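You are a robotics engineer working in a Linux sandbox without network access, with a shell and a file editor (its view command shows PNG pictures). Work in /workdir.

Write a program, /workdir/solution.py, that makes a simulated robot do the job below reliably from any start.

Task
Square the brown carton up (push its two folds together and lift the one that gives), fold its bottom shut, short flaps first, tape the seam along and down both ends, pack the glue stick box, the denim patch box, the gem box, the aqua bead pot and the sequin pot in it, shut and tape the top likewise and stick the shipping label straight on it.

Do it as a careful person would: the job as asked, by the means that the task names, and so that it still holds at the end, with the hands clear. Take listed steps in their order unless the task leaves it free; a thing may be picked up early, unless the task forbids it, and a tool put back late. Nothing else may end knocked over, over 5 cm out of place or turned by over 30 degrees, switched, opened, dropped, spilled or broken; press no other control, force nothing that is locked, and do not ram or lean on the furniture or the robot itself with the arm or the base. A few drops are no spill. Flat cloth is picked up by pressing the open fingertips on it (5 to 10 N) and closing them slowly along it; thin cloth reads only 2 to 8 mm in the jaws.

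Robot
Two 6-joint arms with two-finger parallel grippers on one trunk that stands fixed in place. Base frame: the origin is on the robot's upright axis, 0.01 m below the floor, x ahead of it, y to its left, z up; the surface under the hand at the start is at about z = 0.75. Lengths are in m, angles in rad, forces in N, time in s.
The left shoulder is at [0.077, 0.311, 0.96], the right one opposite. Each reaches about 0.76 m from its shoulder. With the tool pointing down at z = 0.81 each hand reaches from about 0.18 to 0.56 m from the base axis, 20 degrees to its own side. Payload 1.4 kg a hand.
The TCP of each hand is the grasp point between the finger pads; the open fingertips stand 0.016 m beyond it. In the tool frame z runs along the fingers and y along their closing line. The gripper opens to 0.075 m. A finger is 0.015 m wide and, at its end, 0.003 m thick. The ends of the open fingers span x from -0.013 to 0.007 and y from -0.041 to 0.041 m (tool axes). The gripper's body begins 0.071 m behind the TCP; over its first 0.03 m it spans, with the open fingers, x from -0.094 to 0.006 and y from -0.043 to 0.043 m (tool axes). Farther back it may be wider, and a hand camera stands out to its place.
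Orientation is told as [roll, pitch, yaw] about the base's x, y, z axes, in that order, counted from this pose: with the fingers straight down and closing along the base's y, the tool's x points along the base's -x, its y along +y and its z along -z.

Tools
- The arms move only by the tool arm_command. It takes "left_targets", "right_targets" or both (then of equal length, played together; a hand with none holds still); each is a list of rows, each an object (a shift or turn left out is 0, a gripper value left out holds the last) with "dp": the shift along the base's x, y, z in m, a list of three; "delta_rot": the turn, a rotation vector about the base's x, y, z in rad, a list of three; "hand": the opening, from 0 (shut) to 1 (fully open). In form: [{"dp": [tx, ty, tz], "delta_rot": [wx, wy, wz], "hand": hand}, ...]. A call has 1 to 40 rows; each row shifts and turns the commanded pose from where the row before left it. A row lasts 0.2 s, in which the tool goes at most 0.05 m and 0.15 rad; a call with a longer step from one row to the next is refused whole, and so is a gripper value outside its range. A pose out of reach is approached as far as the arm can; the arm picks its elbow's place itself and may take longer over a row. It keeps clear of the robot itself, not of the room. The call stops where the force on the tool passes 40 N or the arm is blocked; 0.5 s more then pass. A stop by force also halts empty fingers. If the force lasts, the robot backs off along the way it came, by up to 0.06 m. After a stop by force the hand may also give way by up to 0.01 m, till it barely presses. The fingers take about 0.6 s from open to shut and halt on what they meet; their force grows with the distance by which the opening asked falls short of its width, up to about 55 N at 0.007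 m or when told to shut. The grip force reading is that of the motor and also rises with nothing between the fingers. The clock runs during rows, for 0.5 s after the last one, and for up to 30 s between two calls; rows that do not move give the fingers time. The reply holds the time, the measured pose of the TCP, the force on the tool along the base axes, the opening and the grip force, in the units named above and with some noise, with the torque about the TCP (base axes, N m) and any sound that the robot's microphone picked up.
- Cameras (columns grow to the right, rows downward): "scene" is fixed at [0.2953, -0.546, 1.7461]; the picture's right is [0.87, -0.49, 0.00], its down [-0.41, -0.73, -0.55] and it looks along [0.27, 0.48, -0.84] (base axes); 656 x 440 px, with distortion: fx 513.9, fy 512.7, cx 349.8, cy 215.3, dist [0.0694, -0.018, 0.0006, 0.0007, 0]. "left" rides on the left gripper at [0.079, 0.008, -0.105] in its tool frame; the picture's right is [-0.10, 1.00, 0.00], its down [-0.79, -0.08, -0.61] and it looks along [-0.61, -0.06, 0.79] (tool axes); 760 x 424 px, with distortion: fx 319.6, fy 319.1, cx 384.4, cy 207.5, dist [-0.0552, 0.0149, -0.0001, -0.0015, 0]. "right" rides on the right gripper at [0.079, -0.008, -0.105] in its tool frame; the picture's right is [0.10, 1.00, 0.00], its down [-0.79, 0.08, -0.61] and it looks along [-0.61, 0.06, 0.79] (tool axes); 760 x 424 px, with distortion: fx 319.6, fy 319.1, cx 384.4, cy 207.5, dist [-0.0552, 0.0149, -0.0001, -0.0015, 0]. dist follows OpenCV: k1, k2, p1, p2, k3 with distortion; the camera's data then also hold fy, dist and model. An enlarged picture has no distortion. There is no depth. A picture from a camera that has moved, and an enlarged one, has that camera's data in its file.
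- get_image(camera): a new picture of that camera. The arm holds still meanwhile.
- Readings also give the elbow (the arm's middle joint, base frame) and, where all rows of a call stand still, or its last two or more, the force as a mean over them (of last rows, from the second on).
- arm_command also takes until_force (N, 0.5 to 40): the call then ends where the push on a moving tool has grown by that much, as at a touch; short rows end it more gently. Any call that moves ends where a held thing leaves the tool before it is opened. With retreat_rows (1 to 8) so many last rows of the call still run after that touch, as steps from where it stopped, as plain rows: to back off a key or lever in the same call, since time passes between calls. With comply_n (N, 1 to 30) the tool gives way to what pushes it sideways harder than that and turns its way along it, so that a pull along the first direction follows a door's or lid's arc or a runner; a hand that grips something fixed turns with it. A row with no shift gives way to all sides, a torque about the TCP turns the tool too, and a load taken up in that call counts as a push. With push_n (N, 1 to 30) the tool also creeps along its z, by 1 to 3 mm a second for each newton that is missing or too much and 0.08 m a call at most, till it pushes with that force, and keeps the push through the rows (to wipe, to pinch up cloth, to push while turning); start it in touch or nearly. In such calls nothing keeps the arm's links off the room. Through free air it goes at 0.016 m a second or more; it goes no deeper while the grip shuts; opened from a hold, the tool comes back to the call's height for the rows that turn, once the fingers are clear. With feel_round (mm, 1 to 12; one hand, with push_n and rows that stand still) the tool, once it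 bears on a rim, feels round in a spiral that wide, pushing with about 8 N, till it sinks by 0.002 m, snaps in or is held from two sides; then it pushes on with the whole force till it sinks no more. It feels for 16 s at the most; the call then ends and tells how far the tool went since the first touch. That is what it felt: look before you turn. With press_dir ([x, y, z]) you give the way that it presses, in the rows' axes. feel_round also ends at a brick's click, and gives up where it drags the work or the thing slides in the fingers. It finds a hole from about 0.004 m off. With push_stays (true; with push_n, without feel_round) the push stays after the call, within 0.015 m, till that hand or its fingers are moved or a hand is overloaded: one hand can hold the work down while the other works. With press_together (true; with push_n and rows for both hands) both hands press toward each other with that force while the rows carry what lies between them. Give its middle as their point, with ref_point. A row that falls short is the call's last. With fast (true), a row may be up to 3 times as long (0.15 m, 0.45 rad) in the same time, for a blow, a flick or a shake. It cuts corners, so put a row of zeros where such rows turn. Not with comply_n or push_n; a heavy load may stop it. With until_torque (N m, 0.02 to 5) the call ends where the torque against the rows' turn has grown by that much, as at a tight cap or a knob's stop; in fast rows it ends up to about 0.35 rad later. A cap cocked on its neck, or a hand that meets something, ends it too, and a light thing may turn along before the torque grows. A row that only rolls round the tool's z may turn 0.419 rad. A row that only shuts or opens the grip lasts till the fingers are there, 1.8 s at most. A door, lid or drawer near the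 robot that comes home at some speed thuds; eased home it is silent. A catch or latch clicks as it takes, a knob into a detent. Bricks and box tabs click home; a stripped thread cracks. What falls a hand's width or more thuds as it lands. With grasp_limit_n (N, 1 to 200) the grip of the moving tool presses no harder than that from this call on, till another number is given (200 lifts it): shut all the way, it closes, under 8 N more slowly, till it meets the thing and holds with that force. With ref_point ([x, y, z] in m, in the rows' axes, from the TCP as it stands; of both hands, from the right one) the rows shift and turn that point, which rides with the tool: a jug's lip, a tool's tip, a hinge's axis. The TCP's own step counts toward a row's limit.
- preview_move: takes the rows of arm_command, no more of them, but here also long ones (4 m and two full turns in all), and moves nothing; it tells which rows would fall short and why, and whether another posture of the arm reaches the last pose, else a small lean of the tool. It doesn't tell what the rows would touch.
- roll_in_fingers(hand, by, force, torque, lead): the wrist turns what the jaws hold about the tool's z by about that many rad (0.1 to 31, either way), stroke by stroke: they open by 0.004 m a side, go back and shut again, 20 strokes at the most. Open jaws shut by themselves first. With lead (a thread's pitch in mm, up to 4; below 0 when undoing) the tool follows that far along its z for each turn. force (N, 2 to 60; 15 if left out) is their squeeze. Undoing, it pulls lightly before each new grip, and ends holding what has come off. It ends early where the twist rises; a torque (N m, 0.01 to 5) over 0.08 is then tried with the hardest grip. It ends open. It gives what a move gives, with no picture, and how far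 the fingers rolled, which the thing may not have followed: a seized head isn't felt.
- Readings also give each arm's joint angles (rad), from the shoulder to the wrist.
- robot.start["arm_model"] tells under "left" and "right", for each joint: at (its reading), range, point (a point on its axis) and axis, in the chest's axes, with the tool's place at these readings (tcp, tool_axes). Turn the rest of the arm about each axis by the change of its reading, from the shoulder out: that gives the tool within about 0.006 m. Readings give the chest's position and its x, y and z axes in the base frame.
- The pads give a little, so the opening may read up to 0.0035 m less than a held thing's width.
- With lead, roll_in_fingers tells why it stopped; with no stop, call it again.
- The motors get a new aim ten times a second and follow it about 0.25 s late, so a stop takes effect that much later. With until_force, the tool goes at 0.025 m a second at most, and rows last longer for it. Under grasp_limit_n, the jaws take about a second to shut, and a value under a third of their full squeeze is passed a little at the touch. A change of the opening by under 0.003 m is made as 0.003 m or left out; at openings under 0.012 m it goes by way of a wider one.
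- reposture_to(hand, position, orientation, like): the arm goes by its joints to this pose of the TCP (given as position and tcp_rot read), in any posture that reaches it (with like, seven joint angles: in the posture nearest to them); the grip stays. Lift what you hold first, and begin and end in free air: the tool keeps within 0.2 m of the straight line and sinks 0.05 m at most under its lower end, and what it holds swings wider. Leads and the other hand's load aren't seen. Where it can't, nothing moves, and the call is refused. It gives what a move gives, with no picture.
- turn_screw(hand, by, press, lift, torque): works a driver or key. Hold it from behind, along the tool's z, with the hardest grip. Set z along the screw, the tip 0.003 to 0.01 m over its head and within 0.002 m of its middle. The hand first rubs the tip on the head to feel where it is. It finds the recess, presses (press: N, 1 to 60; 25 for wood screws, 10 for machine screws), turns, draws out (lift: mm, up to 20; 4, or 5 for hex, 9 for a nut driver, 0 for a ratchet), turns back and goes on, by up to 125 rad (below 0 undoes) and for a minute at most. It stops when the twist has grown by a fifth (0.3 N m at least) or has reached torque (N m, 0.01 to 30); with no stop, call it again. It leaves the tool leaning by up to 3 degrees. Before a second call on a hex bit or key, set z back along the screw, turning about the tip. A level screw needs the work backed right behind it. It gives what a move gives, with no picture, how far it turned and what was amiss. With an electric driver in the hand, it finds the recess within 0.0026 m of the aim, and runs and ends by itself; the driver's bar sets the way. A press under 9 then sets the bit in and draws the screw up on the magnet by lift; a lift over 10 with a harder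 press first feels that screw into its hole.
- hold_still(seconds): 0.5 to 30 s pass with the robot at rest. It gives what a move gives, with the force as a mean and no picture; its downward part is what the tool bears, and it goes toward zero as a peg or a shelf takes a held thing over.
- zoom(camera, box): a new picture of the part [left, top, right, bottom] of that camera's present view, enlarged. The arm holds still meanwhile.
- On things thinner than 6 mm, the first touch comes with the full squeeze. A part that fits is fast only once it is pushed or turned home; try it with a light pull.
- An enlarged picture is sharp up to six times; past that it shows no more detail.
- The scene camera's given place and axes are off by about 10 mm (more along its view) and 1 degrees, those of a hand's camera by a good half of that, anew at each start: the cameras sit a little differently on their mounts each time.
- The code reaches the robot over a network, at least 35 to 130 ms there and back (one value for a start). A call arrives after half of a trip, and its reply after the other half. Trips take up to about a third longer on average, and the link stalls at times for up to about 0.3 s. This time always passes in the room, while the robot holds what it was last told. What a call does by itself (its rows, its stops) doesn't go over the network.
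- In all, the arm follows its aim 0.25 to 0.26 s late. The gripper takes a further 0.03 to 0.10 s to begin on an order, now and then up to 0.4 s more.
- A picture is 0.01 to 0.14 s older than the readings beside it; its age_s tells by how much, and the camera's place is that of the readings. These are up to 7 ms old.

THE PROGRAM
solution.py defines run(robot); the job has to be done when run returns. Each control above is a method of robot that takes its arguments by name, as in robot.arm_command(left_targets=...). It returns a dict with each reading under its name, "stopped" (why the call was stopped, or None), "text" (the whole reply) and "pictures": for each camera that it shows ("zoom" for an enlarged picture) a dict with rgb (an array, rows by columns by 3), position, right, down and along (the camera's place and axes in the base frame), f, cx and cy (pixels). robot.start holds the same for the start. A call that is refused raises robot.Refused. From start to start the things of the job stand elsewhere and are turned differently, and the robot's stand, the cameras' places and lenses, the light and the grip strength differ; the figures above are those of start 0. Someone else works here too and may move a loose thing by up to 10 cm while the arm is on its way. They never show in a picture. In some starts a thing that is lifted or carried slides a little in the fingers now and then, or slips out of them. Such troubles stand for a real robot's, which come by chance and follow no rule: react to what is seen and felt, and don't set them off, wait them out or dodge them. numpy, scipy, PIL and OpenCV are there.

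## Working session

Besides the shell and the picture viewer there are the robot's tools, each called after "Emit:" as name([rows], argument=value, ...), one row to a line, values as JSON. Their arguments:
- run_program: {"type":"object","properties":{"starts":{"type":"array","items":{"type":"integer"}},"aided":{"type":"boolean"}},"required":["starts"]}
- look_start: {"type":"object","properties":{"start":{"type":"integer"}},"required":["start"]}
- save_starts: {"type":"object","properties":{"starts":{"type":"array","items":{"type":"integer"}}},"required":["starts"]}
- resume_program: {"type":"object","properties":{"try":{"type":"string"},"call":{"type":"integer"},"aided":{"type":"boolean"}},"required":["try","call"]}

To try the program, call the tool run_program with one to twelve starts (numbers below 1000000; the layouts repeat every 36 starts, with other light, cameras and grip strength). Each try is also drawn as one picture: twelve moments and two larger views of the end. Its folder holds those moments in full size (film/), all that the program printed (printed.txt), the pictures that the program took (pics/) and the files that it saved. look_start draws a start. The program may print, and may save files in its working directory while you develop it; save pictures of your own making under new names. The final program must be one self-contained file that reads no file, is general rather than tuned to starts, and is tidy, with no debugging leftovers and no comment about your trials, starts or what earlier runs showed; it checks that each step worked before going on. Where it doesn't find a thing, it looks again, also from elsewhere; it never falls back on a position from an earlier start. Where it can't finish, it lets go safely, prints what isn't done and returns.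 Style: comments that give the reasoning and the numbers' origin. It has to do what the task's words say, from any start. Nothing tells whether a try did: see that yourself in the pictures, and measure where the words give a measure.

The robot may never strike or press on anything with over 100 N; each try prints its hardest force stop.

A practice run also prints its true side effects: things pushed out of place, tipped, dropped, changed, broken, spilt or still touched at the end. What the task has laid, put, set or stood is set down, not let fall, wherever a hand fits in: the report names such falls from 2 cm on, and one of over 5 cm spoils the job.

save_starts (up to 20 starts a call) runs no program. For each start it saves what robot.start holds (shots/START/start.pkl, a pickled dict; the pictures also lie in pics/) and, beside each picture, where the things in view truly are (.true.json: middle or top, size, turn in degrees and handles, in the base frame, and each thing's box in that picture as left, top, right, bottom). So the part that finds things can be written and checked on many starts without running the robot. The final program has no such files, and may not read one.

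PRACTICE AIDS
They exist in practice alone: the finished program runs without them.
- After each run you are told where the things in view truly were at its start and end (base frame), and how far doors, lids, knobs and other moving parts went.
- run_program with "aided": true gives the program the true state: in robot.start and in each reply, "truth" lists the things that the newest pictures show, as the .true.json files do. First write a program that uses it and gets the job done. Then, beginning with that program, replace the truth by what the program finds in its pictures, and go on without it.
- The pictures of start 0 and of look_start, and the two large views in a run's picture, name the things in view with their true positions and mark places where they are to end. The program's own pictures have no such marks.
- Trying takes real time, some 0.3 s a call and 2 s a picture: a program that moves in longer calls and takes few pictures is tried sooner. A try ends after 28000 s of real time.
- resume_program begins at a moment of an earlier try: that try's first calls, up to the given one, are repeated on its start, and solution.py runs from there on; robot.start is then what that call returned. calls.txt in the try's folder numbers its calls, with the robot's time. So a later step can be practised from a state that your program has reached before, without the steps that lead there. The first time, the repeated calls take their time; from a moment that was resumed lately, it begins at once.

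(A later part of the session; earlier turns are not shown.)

```bash
cd /workdir; dev/T 66 1 7 11 30 0 4 3 19 22 28 9 14 | cut -c1-420; dev/Z 66 1 7 11 30 0 4 3 19 22 28 9 14; dev/R 66 7 11 0 4 3 19 22 28 14
```

```text
== 1 0#0 1#76 2#94 3#291 
> #305 has_moved carton
> #319 C moved d[3 5 -2] r0 c2 f-12@2 | seen d[-3 -4 2] r0 c-2 f15@2 BAD 
> #319 has_moved carton
> #376 has_moved carton
> #387 has_moved carton
>P While folding the short bottom flaps: a move was cut short (out of reach).
>P While folding the short bottom flaps: a move was cut short (out of reach).
>P While folding the short bottom flaps: a move was cut short (out of reach).
> GAVE UP 3
== 7 0#0 1#78 2#96 3#262 4#338 5#437 6#513 7#539 8#728 9#752 10#857 11#968 12#1067 E#1124 
>P While squaring the carton up: there is no way to slide the carton.
> #442 has_moved tape gun
> #550 has_moved carton
> #561 has_moved carton
> #602 has_moved glue stick box
> #606 locate glue stick box True [6 -2 0] 1
> #676 has_moved denim patch box
> #896 has_moved tape gun
>P While sticking the label on: the label was not where it had been seen.
> #1072 has_moved tape gun
>P While putting the tape gun back: a move was cut short (stopped in row 1 (right hand): the force on the tool passed its limit at 40 N (the
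> #1106 has_moved tape gun
== 11 0#0 1#76 2#93 3#132 4#212 5#334 6#409 7#435 
>P While folding the long bottom flaps: a move was cut short (out of reach).
> #339 has_moved tape gun
> #477 locate sequin pot False [1 -1 0] 0
> #481 has_moved sequin pot
>P While packing: a move was cut short (out of reach).
>P While packing: a move was cut short (out of reach).
>P While packing: a move was cut short (out of reach).
> GAVE UP 7
== 30 0#0 1#74 2#92 
> #183 has_moved carton
> #197 has_moved carton
>P While squaring the carton up: the carton can't be brought to where the hands reach it.
>P While squaring the carton up: the carton can't be brought to where the hands reach it.
> #548 C moved d[4 3 5] r0 c3 f-6@7 | seen d[-10 -10 -3] r0 c-5 f-16@6 BAD 
> #548 has_moved carton
> #562 C moved d[0 0 0] r0 c-0 f-7@4 | seen d[-12 -9 0] r0 c0 f19@4 BAD 
> #562 has_moved carton
> #599 C moved d[68 6 0] r20 c0 f12@6 | seen d[-11 -9 -1] r1 c-1 f22@4 BAD 
> #624 C moved d[0 1 0] r0 c-0 f0@0 | seen d[-31 -32 -3] r1 c-2 f9@3 BAD the carton can't be made out
> #624 has_moved carton
> #648 C moved d[0 0 0] r0 c-0 f0@0 | seen d[41 -25 0] r1 c-0 f-10@5 BAD the carton can't be made out
> #648 has_moved carton
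> #691 C moved d[69 3 0] r18 c1 f0@0 | seen d[-26 -28 -8] r3 c-5 f-9@2 BAD 
>P While squaring the carton up: the carton can't be brought to where the hands reach it.
> GAVE UP 2
== 0 0#0 1#74 2#90 3#129 4#243 5#321 6#397 7#423 8#664 9#722 
> #140 has_moved carton
> #219 C moved d[-3 1 1] r1 c2 f39@1 | seen d[9 3 -1] r2 c-2 f-37@1 BAD 
> #243 C moved d[-3 2 1] r0 c-2 f15@3 | seen d[4 1 -1] r0 c0 f-15@3 BAD 
> #326 has_moved tape gun
> #434 has_moved carton
> #445 has_moved carton
> #515 locate gem box False [50 -32 -1] 1
> #519 has_moved gem box
> #579 locate aqua bead pot False [-1 -4 -1] 0
> #583 has_moved aqua bead pot
> #588 has_moved aqua bead pot
> #618 locate sequin pot False [0 -4 -1] 0
> #622 has_moved sequin pot
> #627 locate sequin pot False [5 2 -1] 0
> #633 has_moved sequin pot
>P While folding the short top flaps: a move was cut short (out of reach).
> #698 C moved d[14 30 0] r22 c-1 f107@5 | seen d[3 0 0] r0 c-0 f-94@7 BAD 
>P While folding the long top flaps: a move was cut short (out of reach).
>P While folding the long top flaps: a move was cut short (out of reach).
>P While backing off: a move was cut short (out of reach).
>P While folding the long top flaps: the fingertip slid off its place on a long flap.
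> GAVE UP 9
== 4 0#0 1#76 2#96 3#137 4#237 5#342 
> #81 has_moved tape gun
> #183 has_moved carton
> #195 has_moved carton
> #237 C moved d[-27 25 1] r4 c-2 f-8@3 | seen d[0 2 -1] r2 c-3 f-67@1 BAD 
> #347 has_moved tape gun
>P While taping the bottom: a move was cut short (out of reach).
> #425 C moved d[-151 230 -26] r63 c0 f3@6 | seen d[84 40 26] r63 c-1 f-3@6 BAD the carton can't be made out
>P While taping the bottom: a move was cut short (out of reach).
> #460 C moved d[0 0 -26] r37 c-0 f-0@0 | seen d[0 0 26] r37 c0 f0@0 BAD the carton can't be made out
>P While taping the bottom: a move was cut short (out of reach).
> GAVE UP 5
== 3 0#0 1#74 2#91 3#128 4#229 5#320 6#399 7#425 8#597 9#727 10#836 11#941 12#1019 E#1041 
> #157 has_moved carton
> #169 has_moved carton
> #325 has_moved tape gun
> #543 has_moved glue stick box
> #594 C moved d[-28 3 1] r8 c-0 f-38@5 | seen d[4 0 -1] r1 c-0 f38@5 BAD 
> #616 has_moved carton
> #633 has_moved carton
> #659 C moved d[57 -47 1] r4 c1 f-109@7 | seen d[3 0 -1] r1 c0 f-51@5 BAD 
>P While folding the short top flaps: a move was cut short (out of reach).
> #703 has_moved carton
> #1024 has_moved tape gun
> #1028 locate tape gun True [-5 -3 -1] 0
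> #1041 has_moved tape gun
== 19 0#0 1#76 2#93 3#166 4#271 5#357 6#461 7#487 8#684 9#708 10#805 11#880 12#990 E#1014 
> #236 has_moved carton
> #250 has_moved carton
> #395 has_moved tape gun
> #498 has_moved carton
> #509 has_moved carton
> #653 has_moved glue stick box
> #657 locate glue stick box True [10 1 0] 0
> #657 has_moved glue stick box
> #810 has_moved tape gun
> #995 has_moved tape gun
== 22 0#0 1#74 2#92 3#128 4#206 5#299 6#376 7#445 
> #304 has_moved tape gun
>P While turning the carton over: the carton fell back.
> #456 has_moved carton
> #526 has_moved glue stick box
>P While packing: the aqua bead pot is no longer in the left hand.
> #632 locate aqua bead pot False [0 0 0] 0
> #637 locate aqua bead pot False [0 0 0] 0
> #642 locate aqua bead pot False [0 0 0] 0
>P While packing: the aqua bead pot can't be seen.
> #659 locate aqua bead pot False [0 0 0] 0
> #664 locate aqua bead pot False [0 0 0] 0
> #669 locate aqua bead pot False [0 0 0] 0
>P While packing: the aqua bead pot can't be seen.
> GAVE UP 7
== 28 0#0 1#76 2#94 3#148 4#227 5#311 6#386 7#412 8#630 9#654 10#794 11#867 12#944 E#968 
> #107 has_moved carton
> #316 has_moved tape gun
> #528 locate aqua bead pot False [1 0 0] 0
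> #532 has_moved aqua bead pot
> #537 locate aqua bead pot False [1 -1 0] 0
> #541 has_moved aqua bead pot
>P While packing: the aqua bead pot is no longer in the left hand.
> #569 locate aqua bead pot False [0 0 0] 0
>P While folding the long top flaps: the fingertip slid off its place on a long flap.
> #799 has_moved tape gun
> #949 locate tape gun True [-6 -5 0] -1
> #949 has_moved tape gun
> #953 locate tape gun True [-6 -5 0] -1
> #968 has_moved tape gun
== 9 0#0 1#74 2#92 
>P While squaring the carton up: a move was cut short (stopped in row 6 (right hand): the arm was blocked (hand on something outside); the c
>P While squaring the carton up: a move was cut short (stopped in row 6 (right hand): the arm was blocked (hand on something outside); the c
>P While squaring the carton up: a move was cut short (stopped in row 6 (right hand): the arm was blocked (hand on something outside); the c
> GAVE UP 2
== 14 0#0 1#74 2#91 3#131 4#209 5#314 6#391 7#416 
> #319 has_moved tape gun
> #486 locate aqua bead pot False [-2 0 -1] 0
> #490 has_moved aqua bead pot
> #495 locate aqua bead pot False [1 3 -1] 0
> #499 has_moved aqua bead pot
> #527 locate gem box True [6 -3 -1] 0
> #527 has_moved gem box
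> #557 has_moved denim patch box
> #587 locate sequin pot False [18 23 -1] 0
> #591 has_moved sequin pot
> #596 locate sequin pot False [3 3 -1] 0
> #600 has_moved sequin pot
> #614 locate sequin pot False [31 13 9] 0
> #617 locate sequin pot True [2 4 9] 0
> #622 locate sequin pot False [2 4 9] 0
> #626 locate sequin pot False [2 4 9] 0
> #629 locate sequin pot False [2 4 9] 0
> #634 locate sequin pot False [2 4 9] 0
>P While packing: the sequin pot can't be seen.
> #651 locate sequin pot False [2 4 9] 0
> #655 locate sequin pot False [2 4 9] 0
> #658 locate sequin pot False [2 4 9] 0
> #665 locate sequin pot False [2 4 9] 0
>P While packing: the sequin pot can't be seen.
== 1 3#413:right hand out of reach, approached as far as the arm can: row 1 (row  3#433:right hand out of reach, approached as far as the arm can: row 1 (row  3#453:right hand out of reach, approached as far as the arm can: row 1 (row  
== 7 5#507:body 12#1088:force 
== 11 3#135:body 4#239:arm 7#514:body 7#533:body 7#552:body 
== 30 
== 0 8#678:body 9#760:arm 9#800:arm 9#804:arm 
== 4 5#400:right hand out of reach, approached as far as the arm can: row 1 (row  5#435:body 5#437:body 5#470:body 5#472:body 
== 3 8#672:left hand out of reach, approached as far as the arm can: row 1 (row 1 
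== 19 2#120:thud 
== 22 7#613:thud 
== 28 7#550:thud 
== 9 2#102:stopped in row 6 (right hand): the arm was blocked (hand on something  2#128:stopped in row 6 (right hand): the arm was blocked (hand on something  2#154:stopped in row 6 (right hand): the arm was blocked (hand on something  
== 14 

7/5 465:r +1:r +4:r +1:rr +4:rr +1:rrr +9:r +1:r +4:S 
7/10 919:r +1:r +4:r +1:rr +4:rr +1:rrr +9:r +1:rSr +1:r +3:S 
11/5 363:r +1:r +4:r +1:rr +4:rr +1:rrr +9:r +1:r +4:S 
0/5 352:rr +4:r +1:rr +4:rrr +1:rrr +9:r +1:r +4:S 
4/5 368:rr +4:r +1:r +2:S 
3/5 351:r +1:r +4:r +1:rr +4:rr +1:rrr +9:r +1:r +4:S 
3/10 895:r +1:r +4:r +1:rr +4:rr +1:rrr +9:r +1:rSr +1:r +3:S 
19/5 415:r +1:r +4:r +1:rr +4:rr +1:rrr +9:r +1:r +8:S 
19/10 834:r +1:r +4:r +1:rr +4:rr +1:rrr +9:r +1:rSr +1:r +3:S 
22/5 328:r +1:r +4:r +1:rr +4:rr +1:rrr +9:r +1:r +4:S 
28/5 340:r +1:r +3:r +2:rr +4:rr +1:rrr +9:r +1:r +4:S 
28/10 821:r +1:r +4:r +1:rr +4:rr +1:rrr +8:r +2:rSr +4:S 
14/5 343:r +1:r +3:r +2:rr +4:rr +1:rrr +9:r +1:r +4:S 
```

```bash
cd /workdir && grep -c . /tmp/all.txt; dev/F /tmp/all.txt | grep '!\|FAILED' | cut -c1-200
```

```text
36
3 (.44,-.08,43) (.44,-.08,43) pack-denim-patch-box:6.6! (.40,-.08,28) (.44,-.08,43)
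4 (.44,-.12,38) (.44,-.12,38) pack-denim-patch-box:6.8! pack-glue-stick-box:7.9! (.42,-.08,48) (.44,-.12,38) m-.06!
8 (.44,-.08,43) (.44,-.08,43) (.42,-.02,28) (.44,-.04,48) m-.02!
9 (.44,-.08,43) (.44,-.08,43) (.42,-.00,38) FAILED there is no room for the carton T665 cpu96
10 (.44,-.08,43) (.44,-.08,43) (.42,-.04,38) (.44,-.04,38) tape-seam:4.1!
11 (.44,-.04,48) (.44,-.04,48) (.42,-.00,38) carry:4.7! carry:7.7! carry:8.2! (.42,-.14,33)
20 (.44,-.04,48) (.44,-.04,48) (.42,.00,38) (.44,-.12,38) m.00!
23 (.44,-.04,48) (.44,-.04,48) (.44,-.00,38) (.44,-.04,48) m-.09!
25 (.44,-.04,48) (.44,-.04,48) (.44,-.00,38) (.44,-.04,48) m-.03!
30 (.44,-.06,48) (.44,-.06,48) (.42,-.04,18) (.44,-.06,48) take-label:8.5!
35 (.44,-.06,48) (.44,-.06,48) pack-denim-patch-box:4.3! (.42,-.06,23) (.44,-.06,48) take-label:5.4!
```

```bash
cd /workdir && dev/Q 66 9 98 103 | cut -c1-330; grep -h "^#413\|^#400 \|^#672 " runs/066_start{1,4,3}/log.txt | grep '!!' | cut -c1-330; dev/Q 66 30 97 122 | cut -c1-200
```

```text
#99 | L[.46 .175 .738] e[-4 0 0] F[-1 2 5] | R[.303 -.239 .742] e[-6 0 4] F[0 -1 10]
#100 | L[.461 .175 .738] e[-3 0 0] F[-1 5 7] | R[.302 -.24 .743] e[-14 -21 4] F[-9 -14 12]
#101 | L[.462 .178 .737] e[-2 3 -1] F[7 24 8] | R[.311 -.228 .743] e[-6 -10 4] F[-8 -23 -2] C[.425, .056, .733] y-110 t0
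#102 | L[.467 .186 .737] e[3 11 -1] F[2 2 0] | R[.306 -.234 .744] e[-10 -16 5] F[0 -2 0] C[.424, .056, .733] y-110 t0 W=2.1 !! stopped in row 6 (right hand): the arm was blocked (hand on something outsi
>P While squaring the carton up: a move was cut short (stopped in row 6 (right hand): the arm was blocked (hand on something outside); the commanded pose is now the measured one).
#103 | L[.46 .175 .738] e[1 2 0] F[1 2 0]
#413 arm_ t=720.6 | R[ 0.346 -0.191  1.082] e[ 1 -1 -1] r[0 0 0] F[1 1 2] w75.0  !! right hand out of reach, approached as far as the arm can: row 1 (row 1: the arm can't take that pose from this posture; short by 0.0 m and 0.052 rad)
#400 arm_ t=801.5 | R[ 0.38  -0.601  0.767] e[ 7 -1  6] r[ 0 -3 -1] F[0 0 0] w46.7  !! right hand out of reach, approached as far as the arm can: row 1 (row 1: the arm can't take that pose from this posture; short by 0.0 m and 0.07 rad)
#672 arm_ t=1358.9 | L[0.499 0.017 0.892] e[ -4   0 -13] r[0 2 0] F[ 1 -1  0] w40.0 | R[ 0.419 -0.16   0.902] e[ 0  1 -3] r[0 0 0] F[0 0 0] w39.9 C[0.427, -0.154, 0.798] y144 t90 bb=90 bt=-7 fb=90 ft=-8 lb=90 lt=-24 W=90.4  !! left hand out of reach, approached as far as the arm can: row 1 (row 1: the arm can't take that pose fr
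#99 | L[.275 .053 .767] e[-1 2 -2] F[0 -1 2] | R[.491 -.321 .757] e[-4 -1 -5] F[-4 0 4]
#100 | R[.494 -.32 .759] e[-1 0 -3] F[-4 -1 0]
#101 | L[.274 .054 .754] e[-2 3 0] F[0 0 7] | R[.494 -.321 .746] e[0 -1 -1] F[-7 -1 4] C[.352, -.066, .747] y-59 t2
#102 | L[.275 .053 .755] e[-10 16 1] F[-12 19 7] | R[.491 -.311 .75 ] e[5 -5 3] F[6 -9 3] C[.35, -.062, .747] y-59 t2
#103 | L[.284 .033 .761] e[-1 -4 -1] F[-3 7 -6] | R[.487 -.29 .755] e[1 17 0] F[7 -1 -2] C[.357, -.077, .749] y-58 t2
#104 | R[.487 -.291 .755] e[0 16 0] F[3 4 1] C[.356, -.078, .749] y-58 t2
#105 | L[.282 .032 .762] e[-2 -5 0] F[-1 2 -5] | R[.487 -.299 .755] e[1 8 0] F[-5 5 8] C[.356, -.078, .75] y-58 t3
#106 | L[.298 .044 .759] e[-6 -19 -3] F[2 -4 -4] | R[.43 -.308 .757] e[16 12 2] F[6 1 -3] C[.366, -.07, .748] y-61 t2
#107 | L[.312 .047 .765] e[8 -17 3] F[1 -3 -3] | R[.422 -.313 .756] e[8 6 1] F[2 1 3] C[.371, -.067, .747] y-62 t2
#108 | L[.319 .049 .766] e[15 -14 4] F[-4 7 3] | R[.412 -.321 .756] e[-2 -1 1] F[0 1 6] C[.371, -.067, .747] y-63 t2
#109 | L[.348 .066 .763] e[-11 -12 1] F[-10 7 4] | R[.38 -.314 .758] e[13 8 3] F[4 0 -4] C[.388, -.055, .746] y-67 t2
#110 | L[.36 .073 .762] e[1 -6 0] F[-7 5 4] | R[.376 -.315 .758] e[9 7 3] F[4 1 -3] C[.396, -.051, .746] y-69 t1
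#111 | L[.364 .074 .761] e[5 -4 -1] F[2 -2 4] | R[.371 -.321 .758] e[5 0 3] F[2 2 3] C[.397, -.05, .745] y-69 t1
#112 | L[.413 .092 .76 ] e[-29 11 -2] F[-14 13 4] | R[.36 -.304 .759] e[10 6 4] F[5 -1 -3] C[.429, -.035, .745] y-76 t1
#113 | L[.431 .098 .761] e[-11 17 -1] F[-13 12 3] | R[.357 -.305 .759] e[7 6 3] F[2 1 4] C[.441, -.03, .745] y-79 t1
#114 | L[.432 .099 .761] e[-10 18 -1] F[3 5 0] | R[.355 -.309 .759] e[5 1 3] F[1 4 8] C[.442, -.03, .745] y-79 t1
#115 | L[.448 .1 .76 ] e[6 19 -2] F[1 -2 0] | R[.323 -.333 .752] e[-27 -23 -3] F[0 1 4] C[.452, -.027, .745] y-81 t1
#116 | L[.462 .104 .808] e[17 8 4] F[-1 -1 -4] | R[.331 -.343 .796] e[-16 -17 -2] F[2 4 -5] C[.452, -.026, .743] y-81 t0
#117 | L[.306 .008 .988] e[3 -5 -1] F[5 -7 1]
#118 | L[.307 .009 .988] e[3 -4 -1] F[0 0 0] w75.0
#119 | R[.313 -.256 .999] e[1 -8 -3] F[0 -2 -5]
#120 | R[.311 -.255 1. ] e[0 -7 -3] F[1 -2 -5] w75.0
```

```bash
cd /workdir; wc -l dev/k[0-9]*.py; cat dev/k20_arms.py
```

```text
   230 dev/k10_base.py
   160 dev/k20_arms.py
   191 dev/k30_plan.py
    99 dev/k40_things.py
    97 dev/k45_calib.py
   218 dev/k50_bench.py
   166 dev/k60_eyes.py
   192 dev/k65_find.py
   282 dev/k70_carton.py
   131 dev/k75_flaps.py
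   153 dev/k80_tape.py
    96 dev/k85_pack.py
   126 dev/k90_label.py
   108 dev/k95_main.py
  2249 total


# ----------------------------------------------------------------------------
# Moving the arms
# ----------------------------------------------------------------------------
ROW_TIME, MAX_ROWS, FULL_OPENING = 0.2, 40, 0.075
ROW_LIMIT = vec(0.049, 0.147)
JOINT_STIFFNESS = vec(80, 80, 80, 10, 10, 10)  # N m per rad between command and reading
# Friction leaves each joint this far (rad) behind its command, and farther per N m that it bears.
JOINT_LAG = vec(0.008, 0.007, 0.006, 0.015, 0.013, 0.015)
LAG_PER_TORQUE = vec(0.002, 0.0022, 0.0026, 0.008, 0.012, 0.012)
MAX_TRIM = vec(4, 4, 4, 1.5, 1.5, 0.5) / JOINT_STIFFNESS  # so that a blocked hand presses some 10 N harder at most
# The links give behind their motors, unseen by the readings but seen by the hand cameras.
JOINT_FLEX = vec(0.05, 0.045, 0.02, 0.6, 0.7, 0.85) * DEG  # per N m
JOINT_PLAY = vec(0.14, 0.1, 0.12, 0.03, 0.09, 0.04) * DEG


def give(motor_torque):
    return JOINT_FLEX * motor_torque + JOINT_PLAY * np.tanh(motor_torque / 0.05)


def hand_value(width):
    return float(np.clip(width / FULL_OPENING, 0, 1))


class Arms:
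    """Absolute moves of the true hands on top of the robot's relative rows.

    `aim` is where a hand is wanted. What is `sent` differs from it, joint by joint, by the joint's
    zero offset, by the lag that friction causes in the direction that the joint is `going`, by the
    bend that makes the soft joint exert the wanted `push`, and by a `trim` from the readings.
    """

    def __init__(self, robot):
        self.robot, self.reply = robot, robot.start
        self.width = {side: self.opening(side) for side in SIDES}
        self.point = {side: TIP for side in SIDES}  # where the push acts, in tool axes
        self.burden = {side: (0.0, ZERO) for side in SIDES}  # weight held, and where it acts
        self.aim, self.sent, self.going, self.trim, self.push, self.wanted = {}, {}, {}, {}, {}, {}
        for side in SIDES:
            self.resync(side)

    def resync(self, side):
        """After a stop the robot takes the read pose as its command."""
        self.sent[side] = read_pose(self.reply, side)
        self.aim[side] = self.pose(side)
        self.going[side], self.trim[side], self.push[side] = np.zeros((3, 6))
        self.wanted[side] = self.joints(side)

    def anchor(self, side):
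        """After a row that fell short the robot's command is unknown; this sets it outright. For free air."""
        self.resync(side)
        try:
            self.reply = self.robot.reposture_to(hand=side, position=self.reply[side + "_position"],
                                                 orientation=self.reply[side + "_tcp_rot"],
                                                 like=self.reply[side + "_joint angles"])
        except self.robot.Refused:
            pass

    def joints(self, side, reading=None):
        """The true joint angles, for the newest or a given reading of the TCP."""
        read = arm_posture(side, read_pose(self.reply, side) if reading is None else reading)[0]
        torque = JOINT_STIFFNESS * (arm_posture(side, self.sent[side])[0] - read) - weight_torque(side, read)
        return read + JOINT_ZERO[side] - give(torque)

    def pose(self, side):
        return tool_pose(side, self.joints(side))

    def force(self, side):
        return np.array(self.reply.get(side + "_mean force", self.reply[side + "_ft_force"]))

    def opening(self, side):
        return self.reply[side + "_gripper_width"]

    def _lead(self, side, goal, push):
        q, room = arm_posture(side, goal)
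        if room < -0.05 and room < margin(side, self.aim[side]) - 0.01:
            raise Failed(f"the {side} hand can't reach {np.round(goal.p, 3)}")
        weight, centre = self.burden[side]
        twist = np.cross(goal.R @ self.point[side], push[:3]) + np.cross(goal.R @ centre, weight * EZ)
        extra = jacobian(side, q).T @ (push + np.r_[weight * EZ, twist])
        torque = extra - weight_torque(side, q)
        q = q + extra / JOINT_STIFFNESS
        change = q - self.wanted[side]
        self.going[side] = np.clip(self.going[side] + change / 0.008, -1, 1)
        self.trim[side] = self.trim[side] * np.exp(-np.abs(change) / 0.2)
        self.aim[side], self.push[side], self.wanted[side] = goal, push, q
        lag = (JOINT_LAG + LAG_PER_TORQUE * np.abs(torque)) * self.going[side] + self.trim[side]
        q = q - JOINT_ZERO[side] + lag + give(torque + lag * JOINT_STIFFNESS)
        return tool_pose(side, np.clip(q, JOINT_LOW + (0.005, 0.005, 0.3, 0.005, 0.005, 0.005), JOINT_HIGH - 0.005))

    def play(self, paths, widths=None, push=None, **options):
        """Run lists of poses, one per row. `push` gives, per hand, the force that it is to exert by the last row."""
        widths, push = widths or {}, push or {}
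        paths = {**{side: [self.aim[side]] for side in {**widths, **push}}, **paths}
        count = max(map(len, paths.values()))
        self.width.update(widths)
        pushes = {}
        for side in paths:
            end = np.asarray(push.get(side, self.push[side]), float)
            pushes[side] = np.linspace(self.push[side], np.pad(end, (0, 6 - len(end))), count + 1)[1:]
        steps, last = [], dict(self.sent)
        for i in range(count):
            goal = {side: self._lead(side, path[min(i, len(path) - 1)], pushes[side][i])
                    for side, path in paths.items()}
            n = int(max((last[side].gap(goal[side]) / ROW_LIMIT).max() for side in paths)) + 1
            steps += [{side: last[side].toward(goal[side], (k + 1) / n) for side in paths} for k in range(n)]
            last = goal
        for first in range(0, len(steps), MAX_ROWS):
            rows = {side: [] for side in paths}
            for step in steps[first:first + MAX_ROWS]:
                for side, goal in step.items():
                    here, self.sent[side] = self.sent[side], goal
                    rows[side].append({"dp": (goal.p - here.p).tolist(), "delta_rot": here.turn_to(goal).tolist(),
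                                       **({"hand": hand_value(widths[side])} if side in widths else {})})
            self._send(rows, options)

    def _send(self, rows, options):
        self.reply = self.robot.arm_command(**{side + "_targets": rows[side] for side in rows}, **options)
        if self.reply["stopped"] or "out of reach" in self.reply["text"]:
            for side in rows:
                self.resync(side)
            raise Failed(f"a move was cut short ({self.reply['stopped'] or 'out of reach'})")

    def move(self, goals, widths=None, speed=0.18, **options):
        """Straight moves through one or more waypoints per hand, played together, easing out."""
        goals = {side: [g] if isinstance(g, Pose) and not g.shape else list(g) for side, g in goals.items()}
        count = max(map(len, goals.values()))
        points = {side: stacked([self.aim[side]] + g + g[-1:] * (count - len(g))) for side, g in goals.items()}
        step = (speed * ROW_TIME, min(0.13, 6 * speed * ROW_TIME))
        rows = np.max([(p[:-1].gap(p[1:]) / step).max(-1) for p in points.values()], 0)
        marks = np.r_[0, np.cumsum(rows + 1e-6)]
        tail = min(0.7, 0.5 * marks[-1])
        cruise = marks[-1] - tail
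        times = np.r_[np.linspace(0, cruise, int(cruise) + 2)[1:], cruise + 0.7 * tail, marks[-1]]
        share, leg = np.modf(np.minimum(np.interp(times, marks, np.arange(count + 1)), count - 1e-9))
        leg = leg.astype(int)
        return self.play({side: p[leg].toward(p[leg + 1], share) for side, p in points.items()}, widths, **options)

    def press(self, push, rows=3):
        """Change the pushes without going anywhere."""
        return self.play({side: [self.aim[side]] * rows for side in push}, push=push)

    def jaws(self, widths, **options):
        """Open or shut fingers. A row that does nothing else lasts till they are there."""
        self.width.update(widths)
        self._send({side: [{"hand": hand_value(width)}] for side, width in widths.items()}, options)

    def settle(self, *sides, tolerance=0.002, tries=4):
        """Trim the commands until the hands are at their aims. For hands that nothing fixed holds back."""
        for _ in range(tries):
            off = [side for side in sides if length(self.pose(side).p - self.aim[side].p) > tolerance]
            if not off:
                return
            for side in off:
                error = arm_posture(side, self.aim[side])[0] - self.joints(side)
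                # A joint that is led the right way and still short needs more lead.
                self.trim[side] = np.clip(self.trim[side] + error * np.where(self.going[side] * error > 0, 0.8, 0.3), -MAX_TRIM, MAX_TRIM)
                self.going[side] = np.clip(self.going[side] + error / 0.008, -1, 1)
            self.play({side: [self.aim[side]] * 2 for side in off})
```

```bash
cd /workdir; cat dev/k30_plan.py
```

```text
# ----------------------------------------------------------------------------
# Keeping clear: the arms as balls, everything else as boxes
# ----------------------------------------------------------------------------
TIP = vec(0.001, 0, 0.016)  # middle of the shut fingertips, tool axes
# x, y, z and radius in mm, measured in pictures of one hand taken by the other.
FINGER_BALLS = np.array([[1, 1, 12, 4], [0, 2, 0, 6], [-11, 1, -2, 5], [-1, 3, -16, 7], [-24, 2, -16, 6],
                         [-4, 7, -33, 11], [-22, 5, -32, 9], [-41, 4, -34, 9], [-62, 6, -46, 9],
                         [-8, 12, -56, 16], [-44, 12, -56, 16], [-80, 12, -57, 16]]) / 1000
HAND_BALLS = np.array([[-18, 26, -76, 18], [-18, -26, -76, 18], [-70, 26, -76, 18], [-70, -26, -76, 18],
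                       [-44, 0, -100, 32], [-44, 0, -132, 32], [-44, 0, -166, 36],
                       [83, 0, -123, 29], [45, 0, -120, 12], [12, 0, -115, 12]]) / 1000
LINK_BALLS = [np.array([[0, 0, 140, 50], [0, 0, 205, 50], [0, 0, 264, 62]]) / 1000,
              np.array([[-45, 0, 60, 42], [-32, 0, 115, 40], [-19, 0, 170, 40], [-9, 0, 212, 42]]) / 1000,
              np.array([[0, 0, 0, 48], [-35, 0, 38, 32], [-62, 0, 74, 44]]) / 1000]
AT_TIP = 6  # so many of the first balls make up the fingertips


class Boxes:
    """Oriented boxes: a stack of poses with their half sizes."""

    def __init__(self, pose=Pose(np.zeros((0, 3))), half=np.zeros((0, 3))):
        self.pose = Pose(np.reshape(pose.p, (-1, 3)), np.reshape(pose.R, (-1, 3, 3)))
        self.half = np.reshape(half, (-1, 3))

    @classmethod
    def spanning(cls, *ranges):
        """From (x0, x1, y0, y1, z0, z1) for each box."""
        ranges = np.reshape(ranges, (-1, 3, 2))
        return cls(Pose(ranges.mean(-1)), np.ptp(ranges, axis=-1) / 2)

    def __add__(self, other):
        pose = Pose(np.vstack([self.pose.p, other.pose.p]), np.vstack([self.pose.R, other.pose.R]))
        return Boxes(pose, np.vstack([self.half, other.half]))

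    def __getitem__(self, index):
        return Boxes(self.pose[index], self.half[index])

    def at(self, pose):
        return Boxes(pose @ self.pose, self.half)

    def distance(self, points):
        flat = np.reshape(points, (-1, 3)).T
        nearest = np.full(flat.shape[1], 1.0)
        for centre, turn, half in zip(self.pose.p, self.pose.R, self.half):
            out = np.abs(turn.T @ flat - (centre @ turn)[:, None]) - half[:, None]
            nearest = np.minimum(nearest, np.sqrt((np.maximum(out, 0) ** 2).sum(0)) + np.minimum(out.max(0), 0))
        return nearest.reshape(np.shape(points)[:-1])

    def corners(self):
        return self.pose[:, None] @ (self.half[:, None] * vec(*grid(*[(-1, 1)] * 3)))

    def balls(self, size=0.02):
        """Balls that fill the boxes, for things that a hand carries."""
        found = []
        for pose, half in zip(self.pose, self.half):
            radius = np.clip(half.min(), 0.005, size)
            inner = np.maximum(half - radius, 0)
            points = vec(*grid(*[np.linspace(-h, h, int(np.ceil(h / size - 0.2)) + 1) for h in inner]))
            found.append(np.c_[pose @ (points - points.mean(0)), np.full(len(points), radius)])
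        return np.vstack(found)


HOPELESS = 40.0  # score of a stroke that is out of reach or would collide
NO_BALLS = np.zeros((0, 4))
SWAY = 0.02
# The stand and the two arms' bases, as preview_move outlines them.
ROBOT_BODY = Boxes.spanning((-0.2, 0.16, -0.42, 0.42, 0.3, 0.85),
                            (0.01, 0.11, 0.25, 0.35, 0.85, 1.0), (0.01, 0.11, -0.35, -0.25, 0.85, 1.0))


def arm_balls(side, q, opening, load=NO_BALLS):
    """Centres (..., n, 3) and radii of the balls of an arm: fingertips first, then hand, links and load."""
    frames = link_frames(side, q[..., None, :])
    fingers = np.repeat(FINGER_BALLS + (0, opening / 2, 0, 0), 2, 0)
    fingers[1::2, 1] *= -1
    parts = list(zip([frames[3]] + frames[2::-1] + [frames[3]],
                     [np.vstack([fingers, HAND_BALLS])] + LINK_BALLS[::-1] + [load]))
    return (np.concatenate([frame @ balls[:, :3] for frame, balls in parts], -2),
            np.concatenate([balls[:, 3] for _, balls in parts]))


class Space:
    """What one arm has to keep clear of.

    `avoid` is never to be touched. `work` may be touched by the fingertips and the load, and come the
    closer to the hand the nearer it is to the tips. `arm` holds the balls of the other arm. The robot keeps the
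    arms apart by their commands, from which the soft arms hang and bend away: the links get `sway` more room for that.
    """

    def __init__(self, side, avoid, work=Boxes(), arm=NO_BALLS, opening=0.0, load=NO_BALLS, sway=SWAY):
        self.side, self.avoid, self.work, self.arm = side, avoid, work, arm
        self.opening, self.load, self.sway = opening, load, sway

    def spare(self, q):
        """By how much (m) each posture is clearer than it needs to be."""
        centres, radii = arm_balls(self.side, q, self.opening, self.load)
        spare = ((self.avoid + ROBOT_BODY).distance(centres) - radii).min(-1) - 0.012
        if (ROBOT_BODY.distance(centres) - radii).min() < 0.05:  # the robot judges that by its readings
            as_read, sizes = arm_balls(self.side, q - JOINT_ZERO[self.side], self.opening)
            spare = np.minimum(spare, 3 * (ROBOT_BODY.distance(as_read - ROOT_SHIFT[self.side]) - sizes - 0.016).min(-1))
        own = slice(AT_TIP, len(radii) - len(self.load))
        from_tip = length(centres[..., own, :] - centres[..., :2, :].mean(-2, keepdims=True)) - self.opening / 2
        need = np.clip(0.15 * (from_tip - 0.06), -0.005, 0.012)
        spare = np.minimum(spare, (self.work.distance(centres[..., own, :]) - radii[own] - need).min(-1))
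        if len(self.arm):
            squared = dot(centres, centres)[..., None] + dot(self.arm[:, :3], self.arm[:, :3]) - 2 * centres @ self.arm[:, :3].T
            between = np.sqrt(np.abs(squared)) - radii[:, None] - self.arm[:, 3]
            is_link = np.maximum(radii[:, None], self.arm[:, 3]) > HAND_BALLS[:, 3].max()
            spare = np.minimum(spare, (between - self.sway * is_link).min((-1, -2)) - 0.016)
        return spare

    def route(self, start, goal):
        """A clear way between two poses as a list of poses."""
        rng = np.random.default_rng(0)
        ends = np.clip(arm_posture(self.side, stacked([start, goal]))[0], JOINT_LOW, JOINT_HIGH)
        at_ends = np.minimum(self.spare(ends) - 0.002, 0.006)
        shares = np.linspace(0, 1, 9)[1:, None]
        vias = np.array([ends[0] * (1 - s) + ends[1] * s for s in (1 / 3, 2 / 3)])
        raised = stacked([start, goal])[None].shifted(vec(0, 0, [0.03, 0.06, 0.1, 0.15, 0.2])[:, None])
        tries = np.concatenate([vias[None], arm_posture(self.side, raised)[0]])
        for attempt in range(16):
            tries = np.clip(tries, np.minimum(JOINT_LOW + (0.1, 0.1, 0.5, 0.1, 0.1, 0.1), ends.min(0)),
                            np.maximum(JOINT_HIGH - 0.1, ends.max(0)))
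            knots = np.concatenate([np.broadcast_to(ends[:1], (len(tries), 1, 6)), tries,
                                    np.broadcast_to(ends[1:], (len(tries), 1, 6))], 1)
            q = (knots[:, :-1, None] * (1 - shares) + knots[:, 1:, None] * shares).reshape(len(tries), -1, 6)
            poses = tool_pose(self.side, q)
            need = np.minimum(np.minimum(at_ends[0] + 0.15 * length(poses.p - start.p),
                                         at_ends[1] + 0.15 * length(poses.p - goal.p)), 0.012)
            short = np.maximum(need - self.spare(q), 0)
            # The rows give poses, not joints, so the way must not need a second posture for any of them.
            short += 0.05 * (np.abs(arm_posture(self.side, poses)[0] - q).max(-1) > 0.01)
            score = 300 * (short.max(1) + short.mean(1)) + length(np.diff(knots, axis=1) * (2, 2, 1.5, 1, 1, 0.4)).sum(1)
            pick = score.argmin()
            if short[pick].max() < 0.002 and attempt != 1:
                break
            spread = rng.choice([0.05, 0.15, 0.4], (60, 1, 1))
            noise = rng.normal(size=(60, 2, 6)) * 0.7 + rng.normal(size=(60, 1, 6)) * 0.7
            tries = np.concatenate([tries[pick:pick + 1], tries[pick] + spread * noise])
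        if short[pick].max() > 0.014:
            raise Failed(f"the {self.side} hand has no clear way to {np.round(goal.p, 3)}")
        return list(poses[pick][:-1]) + [goal]


def best_stroke(spaces, strokes, cost):
    """Index and score of the best among strokes, a (candidates, steps) stack of TCP poses, with a space per step.

    To its `cost` is added: 0 if it is well within reach and clear, about 1 where it only just is, more beyond.
    """
    bound = np.broadcast_to(cost, len(strokes)).astype(float)
    room = np.full(len(strokes), np.inf)
    for step in range(len(spaces)):
        alive = np.flatnonzero((room > 0) & (bound < HOPELESS))
        room[alive] = np.minimum(room[alive], margin(spaces[0].side, strokes[alive, step]))
    bound += np.where(room > 0, excess(room, 0.25, -0.16), HOPELESS)
    order, best = np.argsort(bound), (0, HOPELESS)
    steps = list(range(len(spaces)))
    for first in range(0, len(order), 150):
        batch = order[first:first + 150]
        if bound[batch[0]] >= best[1]:
            break
        score = bound[batch]
        for step in list(steps):
            space = spaces[step]
            spare = space.spare(arm_posture(space.side, strokes[batch, step])[0])
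            score = np.maximum(score, bound[batch] + excess(spare, 0.008, -0.012))
            keep = score < best[1]
            batch, score = batch[keep], score[keep]
            if keep.mean() < 0.5:  # the step that rules out most is tried first from now on
                steps.insert(0, steps.pop(steps.index(step)))
            if not len(batch):
                break
        else:
            best = batch[score.argmin()], score.min()
    return best


def tilt(R):
    return np.arccos(np.clip(-R[..., 2, 2], -1, 1))


def overhang(R, toward, up=EZ):
    """By what angle the shut fingers lean out over their tip in a direction. One of their edges slopes by 42 degrees."""
    edges = apply(R[..., None, :, :], [[0, 0.13, -1], [0, -0.13, -1], [-0.9, 0.13, -1], [-0.9, -0.13, -1]])
    return np.arctan2(dot(edges, toward), dot(edges, up)).max(-1)


# The ways to hold the hand among which a step chooses.
ATTITUDES = down(*grid(np.arange(-165, 181, 15) * DEG, np.arange(-40, 101, 10) * DEG, np.arange(-70, 71, 10) * DEG))
```

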